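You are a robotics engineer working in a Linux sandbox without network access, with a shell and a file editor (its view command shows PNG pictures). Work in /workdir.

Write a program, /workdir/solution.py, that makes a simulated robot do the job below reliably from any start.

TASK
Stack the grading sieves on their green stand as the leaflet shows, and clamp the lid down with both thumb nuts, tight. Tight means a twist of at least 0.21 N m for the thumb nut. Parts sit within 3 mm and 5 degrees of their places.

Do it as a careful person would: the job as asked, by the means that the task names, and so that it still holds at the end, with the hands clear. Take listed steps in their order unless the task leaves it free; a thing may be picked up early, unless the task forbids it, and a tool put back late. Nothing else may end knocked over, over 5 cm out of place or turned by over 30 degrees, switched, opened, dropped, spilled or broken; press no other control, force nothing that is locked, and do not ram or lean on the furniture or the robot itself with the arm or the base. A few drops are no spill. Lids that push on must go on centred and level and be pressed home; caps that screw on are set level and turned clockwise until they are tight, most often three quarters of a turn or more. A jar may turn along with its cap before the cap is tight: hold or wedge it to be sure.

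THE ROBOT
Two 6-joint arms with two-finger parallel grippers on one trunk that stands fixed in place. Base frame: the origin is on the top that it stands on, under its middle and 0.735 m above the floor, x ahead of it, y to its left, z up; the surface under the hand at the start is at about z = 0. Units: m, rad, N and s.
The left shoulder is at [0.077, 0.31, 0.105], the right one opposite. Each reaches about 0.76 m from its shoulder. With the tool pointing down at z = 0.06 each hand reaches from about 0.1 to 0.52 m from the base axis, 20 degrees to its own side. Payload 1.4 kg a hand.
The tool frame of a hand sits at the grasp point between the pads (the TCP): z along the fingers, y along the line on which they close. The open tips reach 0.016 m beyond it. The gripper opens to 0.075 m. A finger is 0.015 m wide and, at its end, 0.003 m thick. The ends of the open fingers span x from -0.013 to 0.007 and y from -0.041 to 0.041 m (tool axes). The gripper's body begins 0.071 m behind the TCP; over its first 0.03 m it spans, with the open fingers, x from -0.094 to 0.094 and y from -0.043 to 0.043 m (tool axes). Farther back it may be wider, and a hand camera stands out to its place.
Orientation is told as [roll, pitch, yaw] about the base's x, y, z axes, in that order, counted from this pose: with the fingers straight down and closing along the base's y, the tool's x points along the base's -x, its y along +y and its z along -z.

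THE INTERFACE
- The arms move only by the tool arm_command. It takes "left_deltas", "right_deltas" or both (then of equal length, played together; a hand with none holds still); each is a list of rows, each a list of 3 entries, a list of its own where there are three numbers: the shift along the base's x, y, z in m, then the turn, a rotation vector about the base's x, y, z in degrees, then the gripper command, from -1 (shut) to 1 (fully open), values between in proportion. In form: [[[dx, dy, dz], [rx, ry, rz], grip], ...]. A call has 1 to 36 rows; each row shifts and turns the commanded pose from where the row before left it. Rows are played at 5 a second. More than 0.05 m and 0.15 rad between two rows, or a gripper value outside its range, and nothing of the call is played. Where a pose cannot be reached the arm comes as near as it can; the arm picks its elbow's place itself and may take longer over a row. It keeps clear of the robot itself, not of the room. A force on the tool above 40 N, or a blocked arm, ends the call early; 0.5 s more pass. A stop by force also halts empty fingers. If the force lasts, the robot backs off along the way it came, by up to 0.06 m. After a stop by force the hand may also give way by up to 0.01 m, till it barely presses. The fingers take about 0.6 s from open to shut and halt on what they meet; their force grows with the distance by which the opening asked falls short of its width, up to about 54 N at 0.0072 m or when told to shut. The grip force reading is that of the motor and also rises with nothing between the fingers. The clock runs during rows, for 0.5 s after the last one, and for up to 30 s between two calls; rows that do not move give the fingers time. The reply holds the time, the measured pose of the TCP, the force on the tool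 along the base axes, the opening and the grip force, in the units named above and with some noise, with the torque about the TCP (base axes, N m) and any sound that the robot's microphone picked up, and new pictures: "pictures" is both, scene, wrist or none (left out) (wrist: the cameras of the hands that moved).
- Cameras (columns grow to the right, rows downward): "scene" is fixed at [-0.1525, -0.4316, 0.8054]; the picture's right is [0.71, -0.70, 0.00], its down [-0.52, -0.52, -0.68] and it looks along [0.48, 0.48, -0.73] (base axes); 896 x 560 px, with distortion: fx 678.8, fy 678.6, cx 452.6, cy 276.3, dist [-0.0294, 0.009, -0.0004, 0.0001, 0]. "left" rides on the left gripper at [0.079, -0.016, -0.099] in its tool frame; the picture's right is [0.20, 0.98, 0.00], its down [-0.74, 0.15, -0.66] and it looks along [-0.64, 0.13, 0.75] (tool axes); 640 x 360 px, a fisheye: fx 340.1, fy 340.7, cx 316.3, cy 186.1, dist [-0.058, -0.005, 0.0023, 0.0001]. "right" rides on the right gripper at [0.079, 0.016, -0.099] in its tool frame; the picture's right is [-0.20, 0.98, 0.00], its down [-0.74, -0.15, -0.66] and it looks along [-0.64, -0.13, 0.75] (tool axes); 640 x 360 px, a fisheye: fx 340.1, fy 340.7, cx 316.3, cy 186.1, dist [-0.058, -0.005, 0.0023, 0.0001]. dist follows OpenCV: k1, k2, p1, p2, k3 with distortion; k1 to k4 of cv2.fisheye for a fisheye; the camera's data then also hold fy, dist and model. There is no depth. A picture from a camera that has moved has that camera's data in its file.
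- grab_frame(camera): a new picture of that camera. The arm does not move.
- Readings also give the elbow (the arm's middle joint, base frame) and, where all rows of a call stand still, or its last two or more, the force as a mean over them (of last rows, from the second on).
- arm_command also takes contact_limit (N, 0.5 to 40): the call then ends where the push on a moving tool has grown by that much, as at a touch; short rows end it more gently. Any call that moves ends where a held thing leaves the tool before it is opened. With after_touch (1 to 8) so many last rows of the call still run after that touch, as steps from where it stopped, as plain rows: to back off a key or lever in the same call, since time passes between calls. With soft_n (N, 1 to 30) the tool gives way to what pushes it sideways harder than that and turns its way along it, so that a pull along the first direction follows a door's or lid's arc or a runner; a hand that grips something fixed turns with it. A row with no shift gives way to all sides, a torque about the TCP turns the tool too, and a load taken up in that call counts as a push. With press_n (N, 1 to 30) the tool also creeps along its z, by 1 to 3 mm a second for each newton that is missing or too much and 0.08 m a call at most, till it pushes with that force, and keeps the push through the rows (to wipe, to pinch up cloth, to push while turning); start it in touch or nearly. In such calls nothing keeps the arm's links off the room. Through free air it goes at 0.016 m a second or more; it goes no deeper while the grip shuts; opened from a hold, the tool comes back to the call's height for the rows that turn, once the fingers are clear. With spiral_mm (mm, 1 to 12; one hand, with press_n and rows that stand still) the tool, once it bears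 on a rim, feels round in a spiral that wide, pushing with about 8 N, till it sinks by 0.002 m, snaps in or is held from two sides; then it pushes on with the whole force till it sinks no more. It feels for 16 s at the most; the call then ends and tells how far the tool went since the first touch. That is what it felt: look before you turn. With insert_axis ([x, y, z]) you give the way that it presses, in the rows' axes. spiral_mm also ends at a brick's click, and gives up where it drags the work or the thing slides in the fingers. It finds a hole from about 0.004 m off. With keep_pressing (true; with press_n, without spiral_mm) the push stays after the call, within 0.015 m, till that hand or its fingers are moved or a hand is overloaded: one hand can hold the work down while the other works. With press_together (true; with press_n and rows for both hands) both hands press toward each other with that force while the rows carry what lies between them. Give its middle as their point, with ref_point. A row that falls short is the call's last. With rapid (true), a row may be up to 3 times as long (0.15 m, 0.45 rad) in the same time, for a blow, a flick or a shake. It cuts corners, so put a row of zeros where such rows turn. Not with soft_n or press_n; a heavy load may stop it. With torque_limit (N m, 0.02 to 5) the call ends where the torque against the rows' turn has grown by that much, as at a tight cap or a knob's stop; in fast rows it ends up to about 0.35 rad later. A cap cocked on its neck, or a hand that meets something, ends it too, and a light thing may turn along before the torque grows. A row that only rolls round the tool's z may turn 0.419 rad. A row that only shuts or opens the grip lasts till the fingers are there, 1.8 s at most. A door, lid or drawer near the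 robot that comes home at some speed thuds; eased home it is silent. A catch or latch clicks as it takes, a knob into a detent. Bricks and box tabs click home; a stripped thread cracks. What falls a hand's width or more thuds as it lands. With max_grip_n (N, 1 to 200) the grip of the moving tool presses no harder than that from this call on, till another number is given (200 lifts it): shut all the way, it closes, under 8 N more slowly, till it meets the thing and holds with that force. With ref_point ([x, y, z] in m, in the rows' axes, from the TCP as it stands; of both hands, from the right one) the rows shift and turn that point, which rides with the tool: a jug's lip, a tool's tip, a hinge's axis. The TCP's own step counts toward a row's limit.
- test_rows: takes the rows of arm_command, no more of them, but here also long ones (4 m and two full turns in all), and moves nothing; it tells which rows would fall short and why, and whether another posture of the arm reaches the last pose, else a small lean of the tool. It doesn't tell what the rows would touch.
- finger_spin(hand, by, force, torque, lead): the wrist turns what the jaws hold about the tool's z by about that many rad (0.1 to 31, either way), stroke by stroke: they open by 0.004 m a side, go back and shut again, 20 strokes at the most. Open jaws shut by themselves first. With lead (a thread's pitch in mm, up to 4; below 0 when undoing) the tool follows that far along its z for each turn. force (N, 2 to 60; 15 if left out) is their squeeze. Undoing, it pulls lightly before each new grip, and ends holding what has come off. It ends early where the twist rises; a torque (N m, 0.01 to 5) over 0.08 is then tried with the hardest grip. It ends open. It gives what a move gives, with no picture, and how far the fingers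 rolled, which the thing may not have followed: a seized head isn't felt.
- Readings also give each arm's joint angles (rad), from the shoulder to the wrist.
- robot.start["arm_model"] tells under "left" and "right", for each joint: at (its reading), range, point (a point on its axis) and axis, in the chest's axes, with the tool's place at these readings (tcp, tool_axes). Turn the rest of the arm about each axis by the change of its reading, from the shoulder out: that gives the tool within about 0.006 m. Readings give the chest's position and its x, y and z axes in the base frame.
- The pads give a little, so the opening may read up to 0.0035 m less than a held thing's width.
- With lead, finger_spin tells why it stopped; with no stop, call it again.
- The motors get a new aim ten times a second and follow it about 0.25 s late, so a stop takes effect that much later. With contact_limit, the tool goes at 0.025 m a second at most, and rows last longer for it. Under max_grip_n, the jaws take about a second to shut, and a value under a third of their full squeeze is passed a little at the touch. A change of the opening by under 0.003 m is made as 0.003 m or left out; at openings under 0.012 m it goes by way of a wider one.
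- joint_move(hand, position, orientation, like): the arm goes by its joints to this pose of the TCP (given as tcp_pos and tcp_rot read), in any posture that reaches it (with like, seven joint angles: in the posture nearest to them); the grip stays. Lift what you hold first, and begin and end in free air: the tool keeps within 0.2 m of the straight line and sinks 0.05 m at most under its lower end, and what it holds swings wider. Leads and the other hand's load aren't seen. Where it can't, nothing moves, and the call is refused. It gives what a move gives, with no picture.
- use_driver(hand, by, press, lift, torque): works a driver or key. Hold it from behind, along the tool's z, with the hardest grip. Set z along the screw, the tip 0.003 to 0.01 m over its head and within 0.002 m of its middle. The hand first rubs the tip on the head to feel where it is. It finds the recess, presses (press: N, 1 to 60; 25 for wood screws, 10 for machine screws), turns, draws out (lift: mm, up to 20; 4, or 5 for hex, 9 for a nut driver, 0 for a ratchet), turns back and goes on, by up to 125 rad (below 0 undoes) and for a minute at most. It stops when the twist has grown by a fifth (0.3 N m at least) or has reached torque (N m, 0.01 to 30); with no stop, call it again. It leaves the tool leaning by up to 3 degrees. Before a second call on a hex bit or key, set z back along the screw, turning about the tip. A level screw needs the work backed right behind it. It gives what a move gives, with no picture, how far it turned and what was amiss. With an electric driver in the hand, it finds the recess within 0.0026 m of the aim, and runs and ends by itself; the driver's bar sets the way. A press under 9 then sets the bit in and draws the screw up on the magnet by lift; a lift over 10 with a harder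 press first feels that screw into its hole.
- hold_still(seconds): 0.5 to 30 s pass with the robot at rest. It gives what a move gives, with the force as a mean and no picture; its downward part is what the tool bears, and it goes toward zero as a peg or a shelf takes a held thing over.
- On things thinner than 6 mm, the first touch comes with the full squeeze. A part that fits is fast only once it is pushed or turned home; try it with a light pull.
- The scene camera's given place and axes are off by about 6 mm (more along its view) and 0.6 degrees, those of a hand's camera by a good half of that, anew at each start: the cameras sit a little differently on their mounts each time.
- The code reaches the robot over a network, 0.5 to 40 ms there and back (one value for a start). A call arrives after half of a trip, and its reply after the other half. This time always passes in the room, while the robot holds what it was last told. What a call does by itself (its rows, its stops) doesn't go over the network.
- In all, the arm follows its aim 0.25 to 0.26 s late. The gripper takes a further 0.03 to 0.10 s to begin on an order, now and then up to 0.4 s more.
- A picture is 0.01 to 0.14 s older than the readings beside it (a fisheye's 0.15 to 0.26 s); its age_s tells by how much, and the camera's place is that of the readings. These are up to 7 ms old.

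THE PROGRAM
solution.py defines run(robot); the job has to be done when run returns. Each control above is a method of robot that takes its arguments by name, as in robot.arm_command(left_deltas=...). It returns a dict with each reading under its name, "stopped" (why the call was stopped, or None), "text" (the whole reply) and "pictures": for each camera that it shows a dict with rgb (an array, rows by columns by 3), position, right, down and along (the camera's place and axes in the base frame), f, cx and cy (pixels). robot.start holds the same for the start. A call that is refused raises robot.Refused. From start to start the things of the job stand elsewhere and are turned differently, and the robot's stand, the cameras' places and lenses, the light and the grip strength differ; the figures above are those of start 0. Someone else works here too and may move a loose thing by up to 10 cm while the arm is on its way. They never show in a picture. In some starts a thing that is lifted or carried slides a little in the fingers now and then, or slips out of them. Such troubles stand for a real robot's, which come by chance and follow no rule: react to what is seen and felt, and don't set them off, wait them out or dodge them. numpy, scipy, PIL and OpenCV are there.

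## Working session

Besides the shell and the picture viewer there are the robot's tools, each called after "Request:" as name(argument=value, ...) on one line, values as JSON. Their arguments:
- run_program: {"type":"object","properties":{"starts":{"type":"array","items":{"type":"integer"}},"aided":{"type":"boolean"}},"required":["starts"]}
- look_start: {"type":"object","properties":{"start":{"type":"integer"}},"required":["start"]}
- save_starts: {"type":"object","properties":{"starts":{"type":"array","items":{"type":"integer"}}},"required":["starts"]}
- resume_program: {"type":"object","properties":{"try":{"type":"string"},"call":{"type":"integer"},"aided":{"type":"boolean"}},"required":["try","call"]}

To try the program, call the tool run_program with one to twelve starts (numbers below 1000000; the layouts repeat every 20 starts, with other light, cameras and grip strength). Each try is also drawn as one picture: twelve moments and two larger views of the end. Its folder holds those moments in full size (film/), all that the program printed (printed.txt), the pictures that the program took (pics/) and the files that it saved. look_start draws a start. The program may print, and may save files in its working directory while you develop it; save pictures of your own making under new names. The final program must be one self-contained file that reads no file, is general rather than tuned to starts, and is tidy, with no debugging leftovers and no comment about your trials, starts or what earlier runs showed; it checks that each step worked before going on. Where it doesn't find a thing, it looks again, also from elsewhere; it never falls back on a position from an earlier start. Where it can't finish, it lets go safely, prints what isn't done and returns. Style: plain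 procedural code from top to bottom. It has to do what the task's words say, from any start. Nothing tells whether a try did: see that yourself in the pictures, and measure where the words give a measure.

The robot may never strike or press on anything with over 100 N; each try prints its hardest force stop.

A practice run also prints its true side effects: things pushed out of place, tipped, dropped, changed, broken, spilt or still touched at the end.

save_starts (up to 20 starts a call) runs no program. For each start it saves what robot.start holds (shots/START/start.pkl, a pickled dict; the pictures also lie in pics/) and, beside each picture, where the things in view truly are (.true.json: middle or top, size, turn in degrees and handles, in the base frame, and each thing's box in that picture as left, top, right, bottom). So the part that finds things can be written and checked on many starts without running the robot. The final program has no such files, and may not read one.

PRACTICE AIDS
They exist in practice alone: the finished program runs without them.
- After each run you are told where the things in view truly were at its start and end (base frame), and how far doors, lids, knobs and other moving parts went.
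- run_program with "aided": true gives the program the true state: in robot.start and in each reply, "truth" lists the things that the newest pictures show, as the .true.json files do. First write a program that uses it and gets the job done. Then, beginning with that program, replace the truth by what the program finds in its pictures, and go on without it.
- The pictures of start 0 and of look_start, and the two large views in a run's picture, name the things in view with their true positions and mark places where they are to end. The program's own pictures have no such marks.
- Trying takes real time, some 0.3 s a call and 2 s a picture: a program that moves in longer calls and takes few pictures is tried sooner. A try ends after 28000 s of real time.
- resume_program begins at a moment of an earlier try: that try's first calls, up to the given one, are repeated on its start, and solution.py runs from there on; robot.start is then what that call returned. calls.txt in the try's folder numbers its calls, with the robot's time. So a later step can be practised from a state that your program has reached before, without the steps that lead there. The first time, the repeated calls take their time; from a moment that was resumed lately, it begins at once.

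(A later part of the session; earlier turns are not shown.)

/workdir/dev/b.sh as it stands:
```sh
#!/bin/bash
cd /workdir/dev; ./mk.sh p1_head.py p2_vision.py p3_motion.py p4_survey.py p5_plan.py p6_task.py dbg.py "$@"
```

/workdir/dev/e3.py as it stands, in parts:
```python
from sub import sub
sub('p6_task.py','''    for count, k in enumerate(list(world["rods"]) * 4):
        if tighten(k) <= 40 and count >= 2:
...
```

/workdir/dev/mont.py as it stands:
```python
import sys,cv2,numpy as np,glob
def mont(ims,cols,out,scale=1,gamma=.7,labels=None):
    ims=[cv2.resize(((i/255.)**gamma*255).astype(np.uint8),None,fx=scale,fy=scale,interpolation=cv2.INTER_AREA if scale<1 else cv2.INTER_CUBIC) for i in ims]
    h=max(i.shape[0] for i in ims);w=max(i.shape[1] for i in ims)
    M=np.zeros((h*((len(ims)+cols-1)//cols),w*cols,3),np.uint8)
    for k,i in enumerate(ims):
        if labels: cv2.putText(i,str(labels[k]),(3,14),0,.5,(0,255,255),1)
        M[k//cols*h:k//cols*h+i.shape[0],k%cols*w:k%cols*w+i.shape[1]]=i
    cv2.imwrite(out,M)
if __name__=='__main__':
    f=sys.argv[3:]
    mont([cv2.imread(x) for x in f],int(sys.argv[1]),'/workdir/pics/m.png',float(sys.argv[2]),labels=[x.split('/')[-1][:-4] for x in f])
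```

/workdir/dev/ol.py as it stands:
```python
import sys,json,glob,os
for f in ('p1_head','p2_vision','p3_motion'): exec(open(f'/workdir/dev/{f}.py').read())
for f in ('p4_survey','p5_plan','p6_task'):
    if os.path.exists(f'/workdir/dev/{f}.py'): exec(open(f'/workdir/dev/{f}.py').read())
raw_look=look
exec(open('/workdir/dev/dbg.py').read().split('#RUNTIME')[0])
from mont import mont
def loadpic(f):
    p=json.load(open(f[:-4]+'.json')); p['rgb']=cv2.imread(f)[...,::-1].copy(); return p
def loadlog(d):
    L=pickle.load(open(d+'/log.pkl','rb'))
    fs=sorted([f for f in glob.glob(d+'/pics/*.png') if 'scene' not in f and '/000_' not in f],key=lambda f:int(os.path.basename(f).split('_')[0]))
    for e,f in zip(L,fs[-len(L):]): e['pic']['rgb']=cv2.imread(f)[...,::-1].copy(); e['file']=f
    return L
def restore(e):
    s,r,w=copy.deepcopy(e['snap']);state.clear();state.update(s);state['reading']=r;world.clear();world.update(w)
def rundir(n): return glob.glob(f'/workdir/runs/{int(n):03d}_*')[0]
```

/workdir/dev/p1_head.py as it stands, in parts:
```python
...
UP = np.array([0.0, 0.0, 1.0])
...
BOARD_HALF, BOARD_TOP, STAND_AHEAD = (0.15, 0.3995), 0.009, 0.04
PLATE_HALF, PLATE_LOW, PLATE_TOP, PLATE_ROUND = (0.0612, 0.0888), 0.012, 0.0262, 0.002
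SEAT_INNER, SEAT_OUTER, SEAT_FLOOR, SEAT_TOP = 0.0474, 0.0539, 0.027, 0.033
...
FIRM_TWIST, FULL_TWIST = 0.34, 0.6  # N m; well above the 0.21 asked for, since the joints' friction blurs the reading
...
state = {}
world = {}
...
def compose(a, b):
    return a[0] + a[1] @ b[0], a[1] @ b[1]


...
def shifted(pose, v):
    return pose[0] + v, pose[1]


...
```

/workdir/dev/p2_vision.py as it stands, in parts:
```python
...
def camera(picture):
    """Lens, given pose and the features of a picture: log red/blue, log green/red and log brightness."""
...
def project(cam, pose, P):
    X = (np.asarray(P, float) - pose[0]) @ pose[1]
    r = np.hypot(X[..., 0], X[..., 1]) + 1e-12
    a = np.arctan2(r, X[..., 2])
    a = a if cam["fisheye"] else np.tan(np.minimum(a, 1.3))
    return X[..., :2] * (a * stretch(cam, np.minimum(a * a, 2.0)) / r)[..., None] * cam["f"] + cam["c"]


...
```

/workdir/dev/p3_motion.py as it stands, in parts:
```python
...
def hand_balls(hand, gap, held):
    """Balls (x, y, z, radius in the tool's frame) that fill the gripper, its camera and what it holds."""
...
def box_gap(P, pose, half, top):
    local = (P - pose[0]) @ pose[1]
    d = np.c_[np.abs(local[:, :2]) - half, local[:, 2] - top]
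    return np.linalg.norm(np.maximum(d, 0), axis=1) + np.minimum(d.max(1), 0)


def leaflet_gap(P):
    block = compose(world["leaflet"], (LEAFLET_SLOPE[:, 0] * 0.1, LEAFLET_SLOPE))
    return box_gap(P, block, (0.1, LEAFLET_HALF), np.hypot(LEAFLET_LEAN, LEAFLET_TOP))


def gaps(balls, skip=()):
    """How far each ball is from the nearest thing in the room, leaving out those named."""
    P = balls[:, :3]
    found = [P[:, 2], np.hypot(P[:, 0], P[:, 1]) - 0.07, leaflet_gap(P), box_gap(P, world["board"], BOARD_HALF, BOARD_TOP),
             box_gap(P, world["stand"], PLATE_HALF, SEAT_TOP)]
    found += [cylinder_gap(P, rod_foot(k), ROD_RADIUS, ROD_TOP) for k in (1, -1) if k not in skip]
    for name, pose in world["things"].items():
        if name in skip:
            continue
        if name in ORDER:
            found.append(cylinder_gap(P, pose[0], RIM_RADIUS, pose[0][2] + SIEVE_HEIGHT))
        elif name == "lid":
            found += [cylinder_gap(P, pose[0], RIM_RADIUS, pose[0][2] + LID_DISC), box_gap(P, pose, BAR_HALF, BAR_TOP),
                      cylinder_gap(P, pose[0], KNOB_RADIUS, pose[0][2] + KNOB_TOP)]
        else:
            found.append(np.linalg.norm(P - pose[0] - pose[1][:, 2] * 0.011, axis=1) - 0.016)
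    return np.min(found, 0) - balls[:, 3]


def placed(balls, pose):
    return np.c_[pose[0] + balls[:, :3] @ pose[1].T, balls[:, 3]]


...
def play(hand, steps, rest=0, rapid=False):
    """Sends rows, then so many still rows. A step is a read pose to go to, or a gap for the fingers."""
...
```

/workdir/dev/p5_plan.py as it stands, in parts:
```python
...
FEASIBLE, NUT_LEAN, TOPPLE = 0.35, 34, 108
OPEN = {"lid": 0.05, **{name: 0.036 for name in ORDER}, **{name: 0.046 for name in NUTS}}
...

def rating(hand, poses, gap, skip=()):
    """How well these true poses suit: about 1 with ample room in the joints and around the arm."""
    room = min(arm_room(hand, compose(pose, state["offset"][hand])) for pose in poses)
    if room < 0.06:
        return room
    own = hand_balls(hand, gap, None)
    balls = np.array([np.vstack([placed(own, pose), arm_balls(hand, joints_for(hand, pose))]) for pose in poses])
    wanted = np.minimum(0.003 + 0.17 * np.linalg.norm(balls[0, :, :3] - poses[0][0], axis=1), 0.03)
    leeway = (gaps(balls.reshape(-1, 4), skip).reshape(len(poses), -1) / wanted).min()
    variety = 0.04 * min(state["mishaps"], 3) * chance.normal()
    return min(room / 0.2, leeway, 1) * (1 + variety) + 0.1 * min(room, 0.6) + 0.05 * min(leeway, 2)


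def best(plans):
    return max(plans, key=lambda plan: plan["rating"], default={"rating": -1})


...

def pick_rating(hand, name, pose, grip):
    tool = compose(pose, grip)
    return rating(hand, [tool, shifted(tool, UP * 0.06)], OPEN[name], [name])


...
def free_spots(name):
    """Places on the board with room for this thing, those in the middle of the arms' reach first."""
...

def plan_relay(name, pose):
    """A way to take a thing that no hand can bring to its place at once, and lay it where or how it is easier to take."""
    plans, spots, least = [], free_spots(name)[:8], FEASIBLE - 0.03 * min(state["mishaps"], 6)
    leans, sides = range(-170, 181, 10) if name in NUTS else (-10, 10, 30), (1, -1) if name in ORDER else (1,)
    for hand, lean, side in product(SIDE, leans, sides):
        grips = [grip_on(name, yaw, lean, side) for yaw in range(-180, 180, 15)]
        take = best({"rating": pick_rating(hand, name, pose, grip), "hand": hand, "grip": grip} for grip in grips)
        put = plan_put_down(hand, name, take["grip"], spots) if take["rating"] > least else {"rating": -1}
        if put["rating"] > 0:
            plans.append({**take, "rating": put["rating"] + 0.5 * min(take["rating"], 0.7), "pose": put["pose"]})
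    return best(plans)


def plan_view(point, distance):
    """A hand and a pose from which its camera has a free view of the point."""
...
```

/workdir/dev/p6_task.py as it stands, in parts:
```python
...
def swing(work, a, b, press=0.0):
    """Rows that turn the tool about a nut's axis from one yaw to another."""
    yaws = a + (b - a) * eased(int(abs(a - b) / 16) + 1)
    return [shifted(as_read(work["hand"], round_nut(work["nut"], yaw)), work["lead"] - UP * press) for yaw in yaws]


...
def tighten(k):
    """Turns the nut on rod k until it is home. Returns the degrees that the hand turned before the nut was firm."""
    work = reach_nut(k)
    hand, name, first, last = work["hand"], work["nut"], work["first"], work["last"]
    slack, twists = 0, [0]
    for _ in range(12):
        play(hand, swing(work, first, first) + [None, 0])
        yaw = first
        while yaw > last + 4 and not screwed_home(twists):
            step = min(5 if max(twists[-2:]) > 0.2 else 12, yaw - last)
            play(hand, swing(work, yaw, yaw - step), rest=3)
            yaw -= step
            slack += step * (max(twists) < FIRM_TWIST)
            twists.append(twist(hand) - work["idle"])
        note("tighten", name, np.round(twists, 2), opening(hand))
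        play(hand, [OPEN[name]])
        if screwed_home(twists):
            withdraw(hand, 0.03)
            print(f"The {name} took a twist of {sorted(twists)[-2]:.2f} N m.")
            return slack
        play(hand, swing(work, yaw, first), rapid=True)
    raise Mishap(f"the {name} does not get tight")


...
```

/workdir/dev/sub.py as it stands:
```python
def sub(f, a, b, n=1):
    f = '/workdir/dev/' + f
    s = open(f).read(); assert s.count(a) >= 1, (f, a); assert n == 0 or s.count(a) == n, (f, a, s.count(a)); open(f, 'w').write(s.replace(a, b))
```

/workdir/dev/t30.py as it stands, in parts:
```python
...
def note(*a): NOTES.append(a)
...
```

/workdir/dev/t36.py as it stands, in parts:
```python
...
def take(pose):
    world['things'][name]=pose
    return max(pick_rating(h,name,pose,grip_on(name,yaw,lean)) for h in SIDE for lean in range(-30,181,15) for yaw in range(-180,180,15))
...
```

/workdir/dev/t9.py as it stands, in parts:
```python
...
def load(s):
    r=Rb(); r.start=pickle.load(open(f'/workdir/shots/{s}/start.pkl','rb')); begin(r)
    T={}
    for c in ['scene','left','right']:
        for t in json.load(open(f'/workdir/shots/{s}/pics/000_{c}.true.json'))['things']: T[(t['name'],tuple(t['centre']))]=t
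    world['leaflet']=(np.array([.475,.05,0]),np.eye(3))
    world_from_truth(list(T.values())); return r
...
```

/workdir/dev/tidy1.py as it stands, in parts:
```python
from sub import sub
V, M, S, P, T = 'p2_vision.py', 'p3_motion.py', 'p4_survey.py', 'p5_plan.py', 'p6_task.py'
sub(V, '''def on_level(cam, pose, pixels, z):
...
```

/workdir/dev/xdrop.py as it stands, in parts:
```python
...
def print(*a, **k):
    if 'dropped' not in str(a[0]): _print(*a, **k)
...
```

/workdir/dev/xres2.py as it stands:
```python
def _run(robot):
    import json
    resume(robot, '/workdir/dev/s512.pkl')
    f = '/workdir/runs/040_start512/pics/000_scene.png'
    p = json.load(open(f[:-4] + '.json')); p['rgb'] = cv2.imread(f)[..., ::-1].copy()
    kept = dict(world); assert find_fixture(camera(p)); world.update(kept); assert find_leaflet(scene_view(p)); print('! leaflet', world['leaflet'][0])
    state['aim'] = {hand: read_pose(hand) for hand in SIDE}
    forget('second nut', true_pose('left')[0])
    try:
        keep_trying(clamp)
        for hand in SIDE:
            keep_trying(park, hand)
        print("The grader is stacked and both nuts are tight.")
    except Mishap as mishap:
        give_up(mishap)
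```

```bash
cd /workdir/dev; python3 - <<'E'
from sub import sub
sub('p3_motion.py','''def gaps(balls, skip=()):
    """How far each ball is from the nearest thing in the room, leaving out those named."""
    P = balls[:, :3]
    found = [P[:, 2], np.hypot(P[:, 0], P[:, 1]) - 0.07, leaflet_gap(P), box_gap(P, world["board"], BOARD_HALF, BOARD_TOP),
             box_gap(P, world["stand"], PLATE_HALF, SEAT_TOP)]
''','''def gaps(balls, skip=(), brush=0.0):
    """How far each ball is from the nearest thing, but for those named. The leaflet counts as smaller by `brush`."""
    P = balls[:, :3]
    found = [P[:, 2], np.hypot(P[:, 0], P[:, 1]) - 0.07, leaflet_gap(P) + brush,
             box_gap(P, world["board"], BOARD_HALF, BOARD_TOP), box_gap(P, world["stand"], PLATE_HALF, SEAT_TOP)]
''')
sub('p5_plan.py','def rating(hand, poses, gap, skip=()):','def rating(hand, poses, gap, skip=(), brush=0.0):')
sub('p5_plan.py','gaps(balls.reshape(-1, 4), skip).reshape','gaps(balls.reshape(-1, 4), skip, brush).reshape')
sub('p5_plan.py','''def pick_rating(hand, name, pose, grip):
    tool = compose(pose, grip)
    return rating(hand, [tool, shifted(tool, UP * 0.06)], OPEN[name], [name])''','''def pick_rating(hand, name, pose, grip, brush=0.0):
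    tool = compose(pose, grip)
    return rating(hand, [tool, shifted(tool, UP * 0.06)], OPEN[name], [name], brush)''')
sub('p5_plan.py','''def plan_relay(name, pose):
    """A way to take a thing that no hand can bring to its place at once, and lay it where or how it is easier to take."""
    plans, spots, least = [], free_spots(name)[:8], FEASIBLE - 0.03 * min(state["mishaps"], 6)
''','''def plan_relay(name, pose, brush=0.0):
    """A way to take a thing that no hand can bring to its place at once, and lay it where or how it is easier to take.

    When all else has failed, the hand may brush the leaflet by as little as is needed.
    """
    plans, spots, least = [], free_spots(name)[:8], FEASIBLE - 0.03 * min(state["mishaps"], 6)
''')
sub('p5_plan.py','''take = best({"rating": pick_rating(hand, name, pose, grip), "hand": hand, "grip": grip} for grip in grips)''','''take = best({"rating": pick_rating(hand, name, pose, grip, brush), "hand": hand, "grip": grip} for grip in grips)''')
sub('p5_plan.py','''"pose": put["pose"]})
    return best(plans)
''','''"pose": put["pose"]})
    if not plans and state["mishaps"] > 3 and brush < 0.03:
        return plan_relay(name, pose, brush + 0.012)
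    return best(plans)
''')
sub('p6_task.py','''            play(hand, swing(work, yaw, yaw - step), rest=3)
            yaw -= step
''','''            try:
                play(hand, swing(work, yaw, yaw - step), rest=3)
            except Mishap as mishap:
                if max(twists) < FIRM_TWIST or "left the tool" not in str(mishap):
                    raise
                break  # the pads have slipped off a firm nut and take a new grip
            yaw -= step
''')
E
cat > t58.py <<'E'
from ol import *
import time
L=loadlog(rundir(45).rsplit('_',1)[0]+'_start536')
restore(L[47])
name='first nut'
for m in (0,4,6):
  state['mishaps']=m
  for p in ([0.6194,0.2755,0],[0.62,0.286,0],[0.58,0.28,0],[0.56,0.28,0],[0.66,0.28,0]):
    pose=(np.array(p),np.eye(3)); world['things'][name]=pose
    t=time.time(); plan=plan_relay(name,pose); t=time.time()-t
    d=None
    if plan['rating']>0:
        tool=compose(pose,plan['grip']); own=hand_balls('left',0.046,None)
        d=[round((leaflet_gap(b[:,:3])-b[:,3]).min()*1e3) for b in (placed(own,q) for q in (tool,shifted(tool,UP*0.06)))]
    note(m,p,plan,d,t)
E
python3 t58.py
```

```text
   0 [0.6194, 0.2755, 0] {rating: -1} None 0.21
   0 [0.62, 0.286, 0] {rating: -1} None 0.21
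   0 [0.58, 0.28, 0] {rating: -1} None 0.24
   0 [0.56, 0.28, 0] {rating: 1.25, hand: left, grip: [-1.6  6.  20.1]<yaw 105 tilt 150>, pose: [292.4 257.    9. ]<yaw 125 tilt 0>} [10, 22] 1.07
   0 [0.66, 0.28, 0] {rating: -1} None 0.20
   4 [0.6194, 0.2755, 0] {rating: 1.03, hand: left, grip: [-3.7  6.3 18.7]<yaw 120 tilt 140>, pose: [262.2 255.8   9.7]<yaw 138 tilt 5>} [-2, -2] 0.68
   4 [0.62, 0.286, 0] {rating: 1.01, hand: left, grip: [-3.7  6.3 18.7]<yaw 120 tilt 140>, pose: [291.7 298.    9.7]<yaw -1 tilt 5>} [8, 8] 0.51
   4 [0.58, 0.28, 0] {rating: 1.25, hand: left, grip: [-2.1  3.7 21.2]<yaw -60 tilt 140>, pose: [292.4 257.    9. ]<yaw -10 tilt 0>} [2, 13] 1.35
   4 [0.56, 0.28, 0] {rating: 1.25, hand: left, grip: [-1.6  6.  20.1]<yaw 105 tilt 150>, pose: [292.4 257.    9. ]<yaw 125 tilt 0>} [10, 22] 1.00
   4 [0.66, 0.28, 0] {rating: 1.04, hand: left, grip: [-4.3  0.  21.2]<yaw -0 tilt 140>, pose: [292.4 257.    9. ]<yaw -70 tilt 0>} [-30, -30] 1.21
   6 [0.6194, 0.2755, 0] {rating: 1.05, hand: left, grip: [-3.7  6.3 18.7]<yaw 120 tilt 140>, pose: [291.7 256.2   9.7]<yaw 110 tilt 5>} [-2, -2] 0.68
   6 [0.62, 0.286, 0] {rating: 1.02, hand: left, grip: [-3.7  6.3 18.7]<yaw 120 tilt 140>, pose: [262.2 297.9   9.7]<yaw -31 tilt 5>} [8, 8] 0.48
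   6 [0.58, 0.28, 0] {rating: 1.03, hand: left, grip: [-2.1  3.7 21.2]<yaw -60 tilt 140>, pose: [292.4 257.    9. ]<yaw -10 tilt 0>} [2, 13] 1.16
   6 [0.56, 0.28, 0] {rating: 1.25, hand: left, grip: [-1.6  6.  20.1]<yaw 105 tilt 150>, pose: [292.4 257.    9. ]<yaw 125 tilt 0>} [10, 22] 1.59
   6 [0.66, 0.28, 0] {rating: 1.07, hand: left, grip: [-4.3  0.  21.2]<yaw -0 tilt 140>, pose: [262.4 256.9   9. ]<yaw -72 tilt 0>} [-30, -30] 1.42
```

```bash
cd /workdir/dev; ./b.sh
```

```text
(no output)
```

Request:
run_program(starts=[536,535,534])

```text
start 536: the program ran to its end; ended at 874 s after 647 calls; force stops 0; side effects: none; picture: runs/046_start536/film.png
truly, at the start (base frame, m): catch pan middle [0.281, -0.024, 0.03], turned -90.0 degrees; fine sieve middle [0.424, 0.472, 0.03], turned 78.0 degrees; medium sieve middle [0.346, -0.164, 0.03], turned -90.0 degrees; coarse sieve middle [0.281, 0.316, 0.03], turned -90.0 degrees; clamp lid middle [0.441, -0.059, 0.03], turned -78.0 degrees; thumb nut middle [0.292, 0.471, 0.018], turned -86.0 degrees; thumb nut middle [0.57, 0.314, 0.009], turned 75.0 degrees; sieve work board middle [0.351, 0.146, 0.005], turned -90.0 degrees; crank grip middle [0.541, -0.144, -0.208], turned -90.0 degrees; sieve stand middle [0.391, 0.146, 0.101], turned -90.0 degrees; sieve leaflet middle [0.624, 0.026, 0.133], turned -90.0 degrees
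truly, at the end (base frame, m): catch pan middle [0.393, 0.146, 0.048], turned -72.0 degrees; fine sieve middle [0.392, 0.146, 0.082], turned -53.0 degrees; medium sieve middle [0.392, 0.146, 0.116], turned -28.0 degrees; coarse sieve middle [0.392, 0.146, 0.15], turned -154.0 degrees; clamp lid middle [0.391, 0.146, 0.183], turned -90.0 degrees; thumb nut middle [0.391, 0.216, 0.189], turned -103.0 degrees; thumb nut middle [0.391, 0.076, 0.189], turned -45.0 degrees; sieve work board middle [0.351, 0.146, 0.005], turned -90.0 degrees; sieve stand middle [0.391, 0.146, 0.101], turned -90.0 degrees
truly, parts that move: green mailer right front ear turns from 90 (shut) to 0 (open) degrees: -0 at the start, -0 to -0 on the way, -0 at the end
c375 Trying again: the second nut is not where it was.
c541 The grader is stacked and both nuts are tight.
c541 ! calls 541 looks 102 real 1446 s

start 535: the program ran to its end; ended at 816 s after 551 calls; force stops 0; side effects: none; picture: runs/046_start535/film.png
truly, at the start (base frame, m): catch pan middle [0.231, -0.024, 0.03], turned -90.0 degrees; fine sieve middle [0.396, 0.502, 0.03], turned 169.0 degrees; medium sieve middle [0.236, -0.2, 0.03], turned 171.0 degrees; coarse sieve middle [0.233, 0.332, 0.03], turned 120.0 degrees; clamp lid middle [0.391, -0.059, 0.03], turned -78.0 degrees; thumb nut middle [0.247, 0.438, 0.018], turned 172.0 degrees; thumb nut middle [0.376, 0.301, 0.018], turned -90.0 degrees; sieve leaflet middle [0.574, 0.021, 0.133], turned -91.0 degrees; sieve work board middle [0.301, 0.146, 0.005], turned -90.0 degrees; sieve stand middle [0.341, 0.146, 0.101], turned -90.0 degrees
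truly, at the end (base frame, m): catch pan middle [0.342, 0.146, 0.048], turned -79.0 degrees; fine sieve middle [0.342, 0.147, 0.082], turned 98.0 degrees; medium sieve middle [0.342, 0.146, 0.116], turned -131.0 degrees; coarse sieve middle [0.341, 0.146, 0.15], turned 115.0 degrees; clamp lid middle [0.341, 0.146, 0.183], turned -90.0 degrees; thumb nut middle [0.341, 0.216, 0.189], turned 97.0 degrees; thumb nut middle [0.341, 0.076, 0.189], turned -163.0 degrees; sieve work board middle [0.301, 0.146, 0.005], turned -90.0 degrees; sieve stand middle [0.341, 0.146, 0.101], turned -90.0 degrees
c128 Trying again: the coarse is not where it was.
c463 The grader is stacked and both nuts are tight.
c463 ! calls 463 looks 85 real 1344 s

start 534: the program ran to its end; ended at 815 s after 573 calls; force stops 0; side effects: none; picture: runs/046_start534/film.png
truly, at the start (base frame, m): catch pan middle [0.281, -0.074, 0.03], turned -90.0 degrees; fine sieve middle [0.366, 0.436, 0.03], turned -30.0 degrees; medium sieve middle [0.266, -0.246, 0.03], turned -107.0 degrees; coarse sieve middle [0.281, 0.266, 0.03], turned -90.0 degrees; clamp lid middle [0.441, -0.109, 0.03], turned -78.0 degrees; thumb nut middle [0.366, 0.333, 0.018], turned 51.0 degrees; thumb nut middle [0.497, 0.266, 0.018], turned 80.0 degrees; sieve stand middle [0.391, 0.096, 0.101], turned -90.0 degrees; sieve work board middle [0.351, 0.096, 0.005], turned -90.0 degrees; sieve leaflet middle [0.616, -0.024, 0.133], turned -90.0 degrees
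truly, at the end (base frame, m): catch pan middle [0.392, 0.096, 0.048], turned -63.0 degrees; fine sieve middle [0.393, 0.096, 0.082], turned -101.0 degrees; medium sieve middle [0.393, 0.096, 0.116], turned -22.0 degrees; coarse sieve middle [0.392, 0.096, 0.15], turned -152.0 degrees; clamp lid middle [0.391, 0.097, 0.183], turned -91.0 degrees; thumb nut middle [0.391, 0.026, 0.189], turned -82.0 degrees; thumb nut middle [0.391, 0.166, 0.189], turned 114.0 degrees
c102 Trying again: the right arm did not get there (stopped in row 5 (right hand): the held thing left the tool; the commanded pose is now the measured one).
c482 The grader is stacked and both nuts are tight.
c482 ! calls 482 looks 86 real 1378 s
```

```bash
cd /workdir/dev; python3 - <<'E'
from ol import *
d='/workdir/runs/045_start536'
L=loadlog(d); e=L[47]; print(e['ncall'])
n=0
for l in open(d+'/calls.txt'):
    w=l.split()
    if not w[0].isdigit(): continue
    n+= 'grab_frame' not in l
    if n==e['ncall']: print(l.strip())
pickle.dump(e['snap'],open('s536.pkl','wb'))
E
sed -e 's/s512/s536/; s/040_start512/045_start536/; s/second nut/first nut/' xres2.py | sed -e "s/    forget('first nut'.*//" > xres3.py; sed -i "s/    kept = dict.*/    kept = dict(world); find_fixture(camera(p)); world.update(kept)/" xres3.py; cat xres3.py; grep -n "scene" /workdir/runs/045_start536/calls.txt | head -3; ls /workdir/runs/045_start536/pics | grep scene.png | head -3;  head -12 /workdir/runs/045_start536/trace.txt | cut -c1-100
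```

```text
213
265 332.2 s hold_still
266 332.2 s grab_frame
267 333.9 s grab_frame
def _run(robot):
    import json
    resume(robot, '/workdir/dev/s536.pkl')
    f = '/workdir/runs/045_start536/pics/000_scene.png'
    p = json.load(open(f[:-4] + '.json')); p['rgb'] = cv2.imread(f)[..., ::-1].copy()
    kept = dict(world); find_fixture(camera(p)); world.update(kept)
    state['aim'] = {hand: read_pose(hand) for hand in SIDE}

    try:
        keep_trying(clamp)
        for hand in SIDE:
            keep_trying(park, hand)
        print("The grader is stacked and both nuts are tight.")
    except Mishap as mishap:
        give_up(mishap)
000_scene.png
009_scene.png
010_scene.png
   sieve medium 0.52 101 [ 341.7 -167.     9. ]<yaw 0 tilt 0>
   sieve pan 0.46 75 [ 301.  -230.4    9. ]<yaw 0 tilt 0>
   sieve pan 0.35 92 [  46.3 -643.3    0. ]<yaw 0 tilt 0>
   lid lid 0.44 72 [ 33.5 101.8   0. ]<yaw 108 tilt 0>
   nut 3 0.69 22 [562.8 318.5   0.2]<yaw -0 tilt 3>
   nut 4 0.67 22 [290.7 476.1   9.3]<yaw -0 tilt 4>
>> find c6 t13.5 pan
   sieve medium 0.54 102 [ 343.4 -164.3    9. ]<yaw 0 tilt 0>
   sieve pan 0.47 75 [ 301.5 -230.6    9. ]<yaw 0 tilt 0>
   sieve pan 0.30 95 [  44.8 -645.6    0. ]<yaw 0 tilt 0>
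   sieve pan 0.32 72 [ 1.3 36.1  0. ]<yaw 0 tilt 0>
   lid lid 0.42 44 [395.9 -76.6   9. ]<yaw 18 tilt 0>
```

```bash
cd /workdir/dev; sed -i "s/keep_trying(clamp)/keep_trying(start_nut, 'first nut')/; s/print(\"The grader.*/tell('leaflet', 'nut'); print('! done')/" xres3.py; ./b.sh xres3.py
```

```text
(no output)
```

Request:
resume_program(try="045_start536", call=266, aided=true)

```text
start 536: the program ran to its end; ended at 335 s after 1 calls; force stops 0; side effects: none; picture: runs/047_start536/film.png
truly, at the start (base frame, m): catch pan middle [0.281, -0.024, 0.03], turned -90.0 degrees; fine sieve middle [0.424, 0.472, 0.03], turned 78.0 degrees; medium sieve middle [0.346, -0.164, 0.03], turned -90.0 degrees; coarse sieve middle [0.281, 0.316, 0.03], turned -90.0 degrees; clamp lid middle [0.441, -0.059, 0.03], turned -78.0 degrees; thumb nut middle [0.292, 0.471, 0.018], turned -86.0 degrees; thumb nut middle [0.57, 0.314, 0.009], turned 75.0 degrees; sieve work board middle [0.351, 0.146, 0.005], turned -90.0 degrees; crank grip middle [0.541, -0.144, -0.208], turned -90.0 degrees; sieve stand middle [0.391, 0.146, 0.101], turned -90.0 degrees; sieve leaflet middle [0.624, 0.026, 0.133], turned -90.0 degrees
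truly, at the end (base frame, m): catch pan middle [0.392, 0.146, 0.048], turned -72.0 degrees; fine sieve middle [0.392, 0.146, 0.082], turned -65.0 degrees; medium sieve middle [0.392, 0.146, 0.116], turned -54.0 degrees; coarse sieve middle [0.391, 0.146, 0.15], turned -153.0 degrees; clamp lid middle [0.391, 0.146, 0.183], turned -89.0 degrees; thumb nut middle [0.292, 0.471, 0.018], turned -86.0 degrees; thumb nut middle [0.62, 0.265, 0.009], turned 70.0 degrees; sieve stand middle [0.391, 0.146, 0.101], turned -90.0 degrees; sieve leaflet middle [0.624, 0.026, 0.133], turned -90.0 degrees; sieve work board middle [0.351, 0.146, 0.005], turned -90.0 degrees; mill work board middle [0.456, 0.146, -0.225], turned -90.0 degrees
truly, parts that move: green mailer right front ear turns from 90 (shut) to 0 (open) degrees: -0 at the start, -0 to -0 on the way, -0 at the end
c213 Trying again: no hand can take the first nut as it lies.
c213 Traceback (most recent call last):
  File "solution.py", line 1961, in run
    try: _run(robot)
         ~~~~^^^^^^^
  File "solution.py", line 1974, in _run
    keep_trying(start_nut, 'first nut')
    ~~~~~~~~~~~^^^^^^^^^^^^^^^^^^^^^^^^
  File "solution.py", line 1835, in keep_trying
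    return step(*arguments)
  File "solution.py", line 1945, in g
    r = fn(*a, **k)
  File "solution.py", line 1666, in start_nut
    plan = fetch(name)
  File "solution.py", line 1625, in fetch
    find(name)
    ~~~~^^^^^^
  File "solution.py", line 1945, in g
    r = fn(*a, **k)
  File "solution.py", line 1414, in find
    survey(scene_view(scene_picture()))
           ~~~~~~~~~~^^^^^^^^^^^^^^^^^
  File "solution.py", line 1013, in scene_view
    return {"cam": cam, "eye": state["scene"], "mask": lens_mask(cam)}
                               ~~~~~^^^^^^^^^
KeyError: 'scene'

c213 ! calls 213 looks 0 real 5 s
```

```bash
cd /workdir/dev; sed -i "s/000_scene/009_scene/; s/kept = dict(world); find/kept = dict(world); assert find/" xres3.py; ./b.sh xres3.py
```

```text
(no output)
```

Request:
resume_program(try="045_start536", call=266, aided=true)

```text
start 536: the program ran to its end; ended at 481 s after 101 calls; force stops 0; side effects: none; picture: runs/048_start536/film.png
truly, at the start (base frame, m): catch pan middle [0.281, -0.024, 0.03], turned -90.0 degrees; fine sieve middle [0.424, 0.472, 0.03], turned 78.0 degrees; medium sieve middle [0.346, -0.164, 0.03], turned -90.0 degrees; coarse sieve middle [0.281, 0.316, 0.03], turned -90.0 degrees; clamp lid middle [0.441, -0.059, 0.03], turned -78.0 degrees; thumb nut middle [0.292, 0.471, 0.018], turned -86.0 degrees; thumb nut middle [0.57, 0.314, 0.009], turned 75.0 degrees; sieve work board middle [0.351, 0.146, 0.005], turned -90.0 degrees; crank grip middle [0.541, -0.144, -0.208], turned -90.0 degrees; sieve stand middle [0.391, 0.146, 0.101], turned -90.0 degrees; sieve leaflet middle [0.624, 0.026, 0.133], turned -90.0 degrees
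truly, at the end (base frame, m): catch pan middle [0.392, 0.146, 0.048], turned -72.0 degrees; fine sieve middle [0.392, 0.146, 0.082], turned -65.0 degrees; medium sieve middle [0.392, 0.146, 0.116], turned -54.0 degrees; coarse sieve middle [0.391, 0.146, 0.15], turned -153.0 degrees; clamp lid middle [0.391, 0.146, 0.183], turned -90.0 degrees; thumb nut middle [0.292, 0.471, 0.018], turned -86.0 degrees; thumb nut middle [0.391, 0.076, 0.196], turned 79.0 degrees; sieve work board middle [0.351, 0.146, 0.005], turned -90.0 degrees; sieve stand middle [0.391, 0.146, 0.101], turned -90.0 degrees
truly, parts that move: green mailer right front ear turns from 90 (shut) to 0 (open) degrees: -0 at the start, -0 to -0 on the way, -0 at the end
c213 Trying again: no hand can take the first nut as it lies.
c215 Trying again: no hand can take the first nut as it lies.
c217 Trying again: no hand can take the first nut as it lies.
c219 Trying again: no hand can take the first nut as it lies.
c228 Trying again: the first nut is not where it was.
c231 Trying again: the first nut is not where it was.
c290 ! done
c290 ! calls 290 looks 19 real 189 s
```

```bash
cd /workdir; grep -v "^     lower\|h/miss\|>> rec\|>> find\|>> look_at\|>> start\|>> study" runs/048_start536/trace.txt | cut -c1-230 | sed -n '14,60p'; python3 dev/mont.py 3 0.6 runs/048_start536/look00[5-9].jpg runs/048_start536/look01[0-3].jpg
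```

```text
   look2 c219 l ok d [ 0.3 -0.1 -0.2] [-0. -0. -0.] sd [0.3 0.5 0.3] board:39/0.95 plate:2/0.00 rods:6/0.83 pan:6/0.17 fine:20/0.65 medium:23/0.57 coarse:16/0.69 lid:4/0.25
   nut 2 0.76 69 [618.1 274.   -0.2]<yaw 0 tilt 2>
   plan first nut {rating: 0.05, hand: left, grip: [-3.2 -1.2 21.8]<yaw 20 tilt 146>, axes: <yaw 7 tilt 146>, rod: -1, last: -82.51}
   relay first nut {rating: -1}
Trying again: no hand can take the first nut as it lies.
   look3 c221 l ok d [-0.  -0.   0.1] [-0. -0. -0.] sd [0.3 0.5 0.3] board:41/0.95 plate:2/0.00 rods:6/0.83 pan:6/0.17 fine:20/0.70 medium:23/0.57 coarse:16/0.69 lid:5/0.20
   nut 3 0.79 69 [618.9 274.6  -0.3]<yaw -0 tilt 3>
   look4 c224 l ok d [-1.2  0.3 -0.2] [0.4 0.1 0.2] sd [0.5 1.8 1.3] board:48/1.00 plate:28/0.14 seat:1/0.00
   nut 4 0.78 87 [618.5 277.3  -0.1]<yaw 0 tilt 4>
   plan first nut {rating: 0.04, hand: left, grip: [-3.4  0.  21.8]<yaw -0 tilt 146>, axes: <yaw 12 tilt 146>, rod: -1, last: -82.51}
   relay first nut {rating: 1.06, hand: left, grip: [-3.7  6.3 18.7]<yaw 120 tilt 140>, pose: [261.7 297.8   9.7]<yaw -1 tilt 5>}
>> pick c224 t353.9 first nut
   look5 c228 l ok d [2.5 6.9 4. ] [ 0.1 -0.5  0.5] sd [0.6 0.6 0.8] board:46/0.96 plate:89/0.72 seat:20/0.50 rods:36/0.97 pan:36/0.81 fine:58/0.88 medium:19/0.42 first nut:60/0.83 | first nut [622.7 279.1  -0.1] tilt 2.9
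   nut 35 0.66 79 [628.7 273.9   5.3]<yaw 144 tilt 35>
Trying again: the first nut is not where it was.
   plan first nut {rating: -0.02, hand: left, grip: [-2.9  1.7 21.8]<yaw -30 tilt 146>, axes: <yaw 12 tilt 146>, rod: -1, last: -87.51}
   relay first nut {rating: 1.06, hand: left, grip: [ 1.4 -1.4 22.7]<yaw -45 tilt 180>, pose: [292.4 257.    9. ]<yaw 125 tilt 0>}
>> pick c229 t371.6 first nut
   look6 c231 l ok d [-0.8 -0.5  0.3] [-0.1  0.1 -0.1] sd [0.8 0.9 1.5] board:23/1.00 plate:32/0.38 first nut:54/0.76 | first nut [628.1 272.2   6.1] tilt 36.7
   nut 4 0.86 41 [624.6 277.3   0.3]<yaw 0 tilt 4>
Trying again: the first nut is not where it was.
   plan first nut {rating: 0.03, hand: left, grip: [-2.2 -2.6 21.8]<yaw 50 tilt 146>, axes: <yaw 12 tilt 146>, rod: -1, last: -87.51}
   relay first nut {rating: 1.10, hand: left, grip: [-3.1  5.4 20.1]<yaw 120 tilt 150>, pose: [292.4 257.    9. ]<yaw 110 tilt 0>}
>> pick c232 t380.7 first nut
   look7 c234 l ok d [-0.5 -1.7  0.1] [ 0.   0.  -0.1] sd [0.5 0.6 0.6] board:39/0.97 plate:85/0.89 seat:20/0.70 rods:20/1.00 pan:35/0.77 fine:38/0.97 first nut:67/0.93 | first nut [624.3 279.3   0.7] tilt 3.3
   look8 c237 l ok d [ 0.1 -0.1 -0.3] [-0.   0.1 -0.1] sd [0.6 0.6 0.7] board:20/0.50 plate:69/0.96 seat:20/0.70 rods:10/0.80 pan:28/0.96 first nut:69/0.86 | first nut [624.1 279.5   1.2] tilt 3.0
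   look9 c242 l ok d [0.3 0.3 0.2] [ 0.1 -0.1 -0. ] sd [0.4 0.5 0.6] board:40/0.95 plate:83/0.90 seat:20/0.55 rods:18/1.00 pan:34/0.79 fine:31/0.97 first nut:47/0.96 | first nut [619.8 277.9  50.8] tilt 0.6
>> put_down c242 t394.9 left
   look10 c246 l ok d [ 0.2 -1.2 -0.3] [-0.7 -0.3 -0.2] sd [0.2 0.2 0.2] board:36/0.86 plate:81/0.96 seat:20/0.95 rods:36/1.00 pan:36/0.89 fine:56/0.50 medium:58/0.59 coarse:32/0.53 first nut:46/0.96 | first nut [289.5 252.1  65.7
   look11 c261 l ok d [-1.7  1.  -1.9] [ 0.1 -0.  -0.1] sd [0.4 0.3 0.3] board:95/0.99 plate:73/0.66 seat:11/1.00 rods:22/0.95 pan:20/1.00 fine:32/0.97 medium:10/0.90
   nut 3 0.88 87 [292.2 258.1   8.5]<yaw -0 tilt 3>
   plan first nut {rating: 0.98, hand: left, grip: [-1.9 -1.1 22.4]<yaw 30 tilt 154>, axes: <yaw -28 tilt 154>, rod: -1, last: -67.51}
>> pick c261 t433.3 first nut
   look12 c263 l ok d [-1.8  1.2 -0.9] [-0.  -0.   0.1] sd [0.2 0.2 0.1] board:74/0.97 plate:63/0.78 seat:20/0.95 rods:30/0.67 pan:36/0.67 fine:54/0.85 medium:43/0.98 coarse:37/0.89 lid:33/0.70 first nut:86/0.97 | first nut [292.3
   look13 c265 l ok d [-0.   0.1  0.3] [-0.1  0.   0. ] sd [0.1 0.2 0.1] board:70/0.93 plate:60/0.65 seat:20/1.00 rods:13/0.69 pan:34/0.76 fine:43/0.88 medium:37/1.00 coarse:11/1.00 first nut:92/0.95 | first nut [292.4 258.    8.5
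   look14 c270 l ok d [ 0.  -0.4 -0.2] [-0.1  0.  -0.2] sd [0.1 0.2 0.1] board:73/0.97 plate:64/0.80 seat:20/0.95 rods:35/0.69 pan:36/0.67 fine:53/0.87 medium:43/0.88 coarse:34/0.91 lid:23/0.83 first nut:66/0.95 | first nut [289.6
   look15 c273 l ok d [ 0.9 -0.   1.8] [ 0.1 -0.1  0.4] sd [0.2 0.1 0.2] board:61/0.97 plate:4/1.00 rods:31/1.00 tips:24/0.54 coarse:5/0.20 lid:196/0.93 first nut:67/0.93 | first nut [394.4  91.4 214.1] tilt 0.1
>> insert c273 t455.4 left
   look16 c276 l ok d [ 0.1 -0.3  0.1] [-0.   0.1 -0. ] sd [0.2 0.1 0.1] board:62/0.92 plate:7/0.71 rods:36/0.97 tips:25/0.68 fine:2/0.00 coarse:8/0.12 lid:197/0.94 first nut:67/0.94 | first nut [394.4  86.7 206.1] tilt 1.0
   offset [0. 0.] 0.00
   look17 c286 l ok d [ 0.2 -0.5  0.1] [-0.  -0.  -0.2] sd [0.2 0.1 0.1] board:62/0.94 plate:8/0.62 rods:48/0.96 tips:19/0.37 fine:3/0.33 medium:3/0.67 coarse:24/0.08 lid:205/0.95 first nut:66/0.95 | first nut [395.1  87.3 186.3] 
   look18 c289 l ok d [ 0.  -0.9  0.7] [ 0.1 -0.2  0.2] sd [0.2 0.2 0.2] board:51/1.00 rods:3/1.00 tips:6/0.83 lid:118/0.87 first nut:93/0.96 | first nut [393.6  87.  187.2] tilt 0.0
   TRUE thumb nut [0.292, 0.471, 0.018] yaw -86.0 tilt 0 [0.009, 0.027]
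   TRUE thumb nut [0.391, 0.076, 0.196] yaw 79.0 tilt 0 [0.187, 0.205]
! done
! calls 290 looks 19 real 189 s
```

View /workdir/pics/m.png

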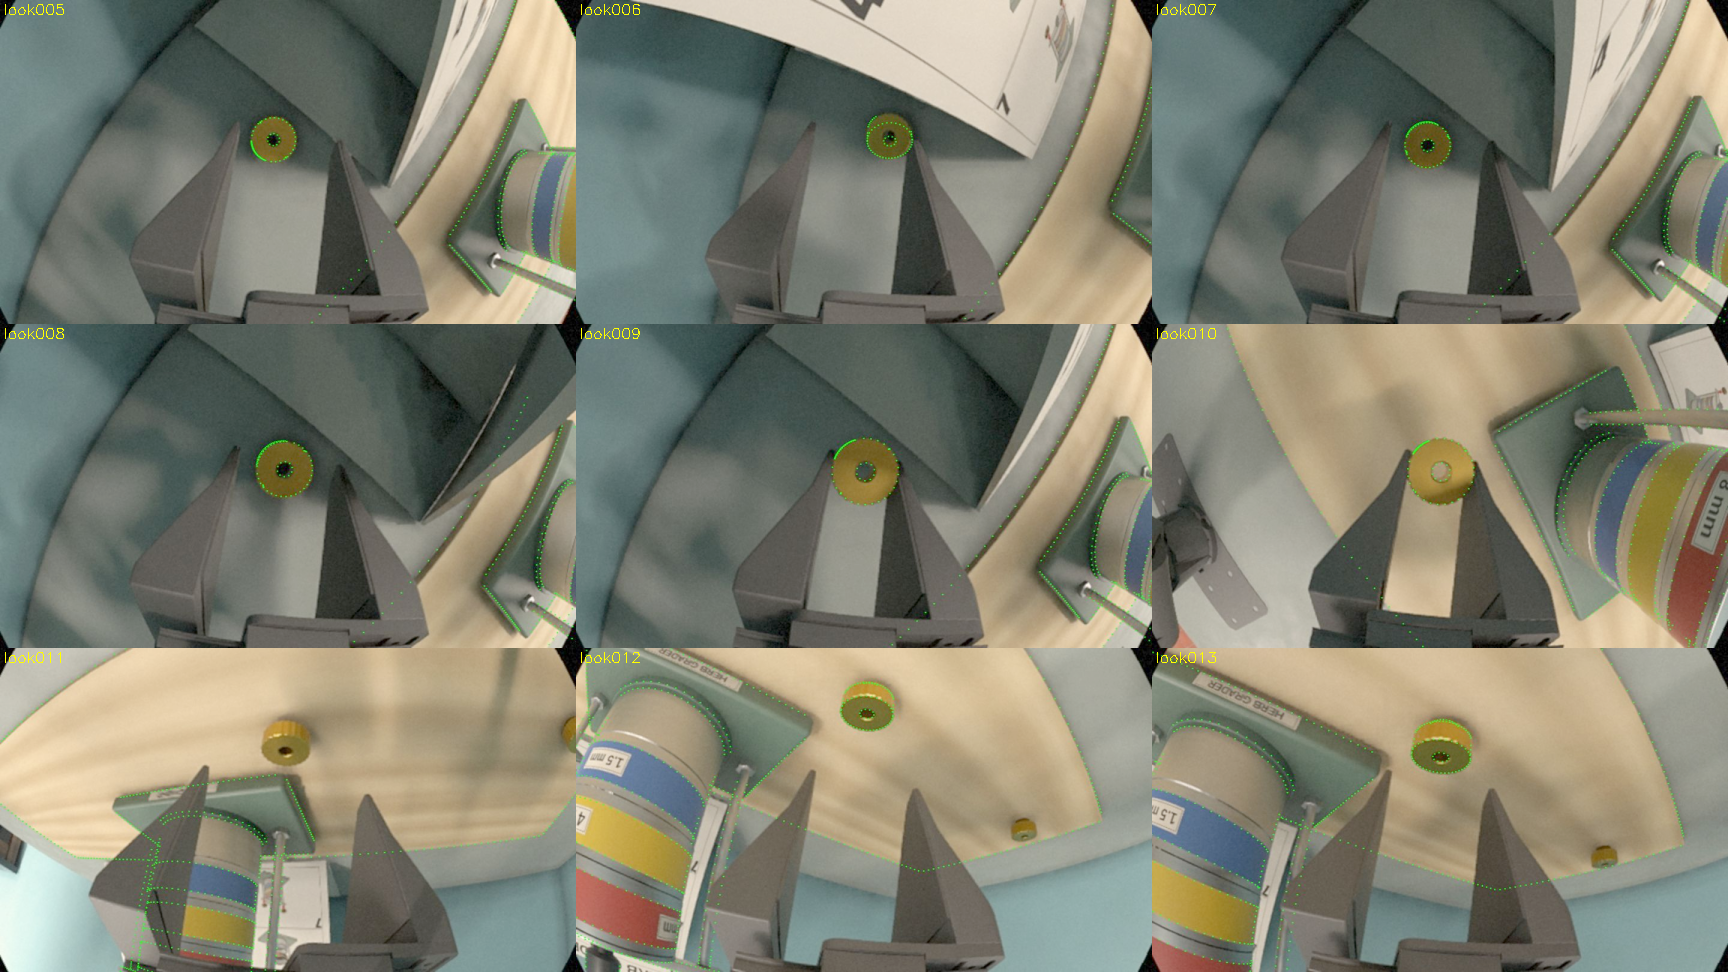

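```bash
cd /workdir/dev; cat > t59.py <<'E'
from ol import *
cases=pickle.load(open('leafcases2.pkl','rb'))
out=[]
for n,f,w,sc,c in cases:
    if n in (500,501,503,512,518,509,513,506):
        v=camera(loadpic(f)); im=v['rgb'][...,::-1].copy(); b=w['board']
        for x,col in ((0.37,(0,0,255)),(0.42,(0,255,0))):
            P=b[0]+np.array([[x,y,0] for y in np.arange(-0.7,0.75,0.02)])@b[1].T
            for u in project(v,sc,P): cv2.circle(im,tuple(np.round(u).astype(int)),1,col,-1)
        P=b[0]+np.array([[x,0.6,0] for x in np.arange(-0.3,0.4,0.02)])@b[1].T
        for u in project(v,sc,P): cv2.circle(im,tuple(np.round(u).astype(int)),1,(255,0,0),-1)
        cv2.imwrite(f'/tmp/w{n}.png',im[:480,150:850]); out.append(f'/tmp/w{n}.png')
os.system('python3 /workdir/dev/mont.py 3 0.85 '+' '.join(out[:6]))
E
python3 t59.py
```

```text
(no output)
```

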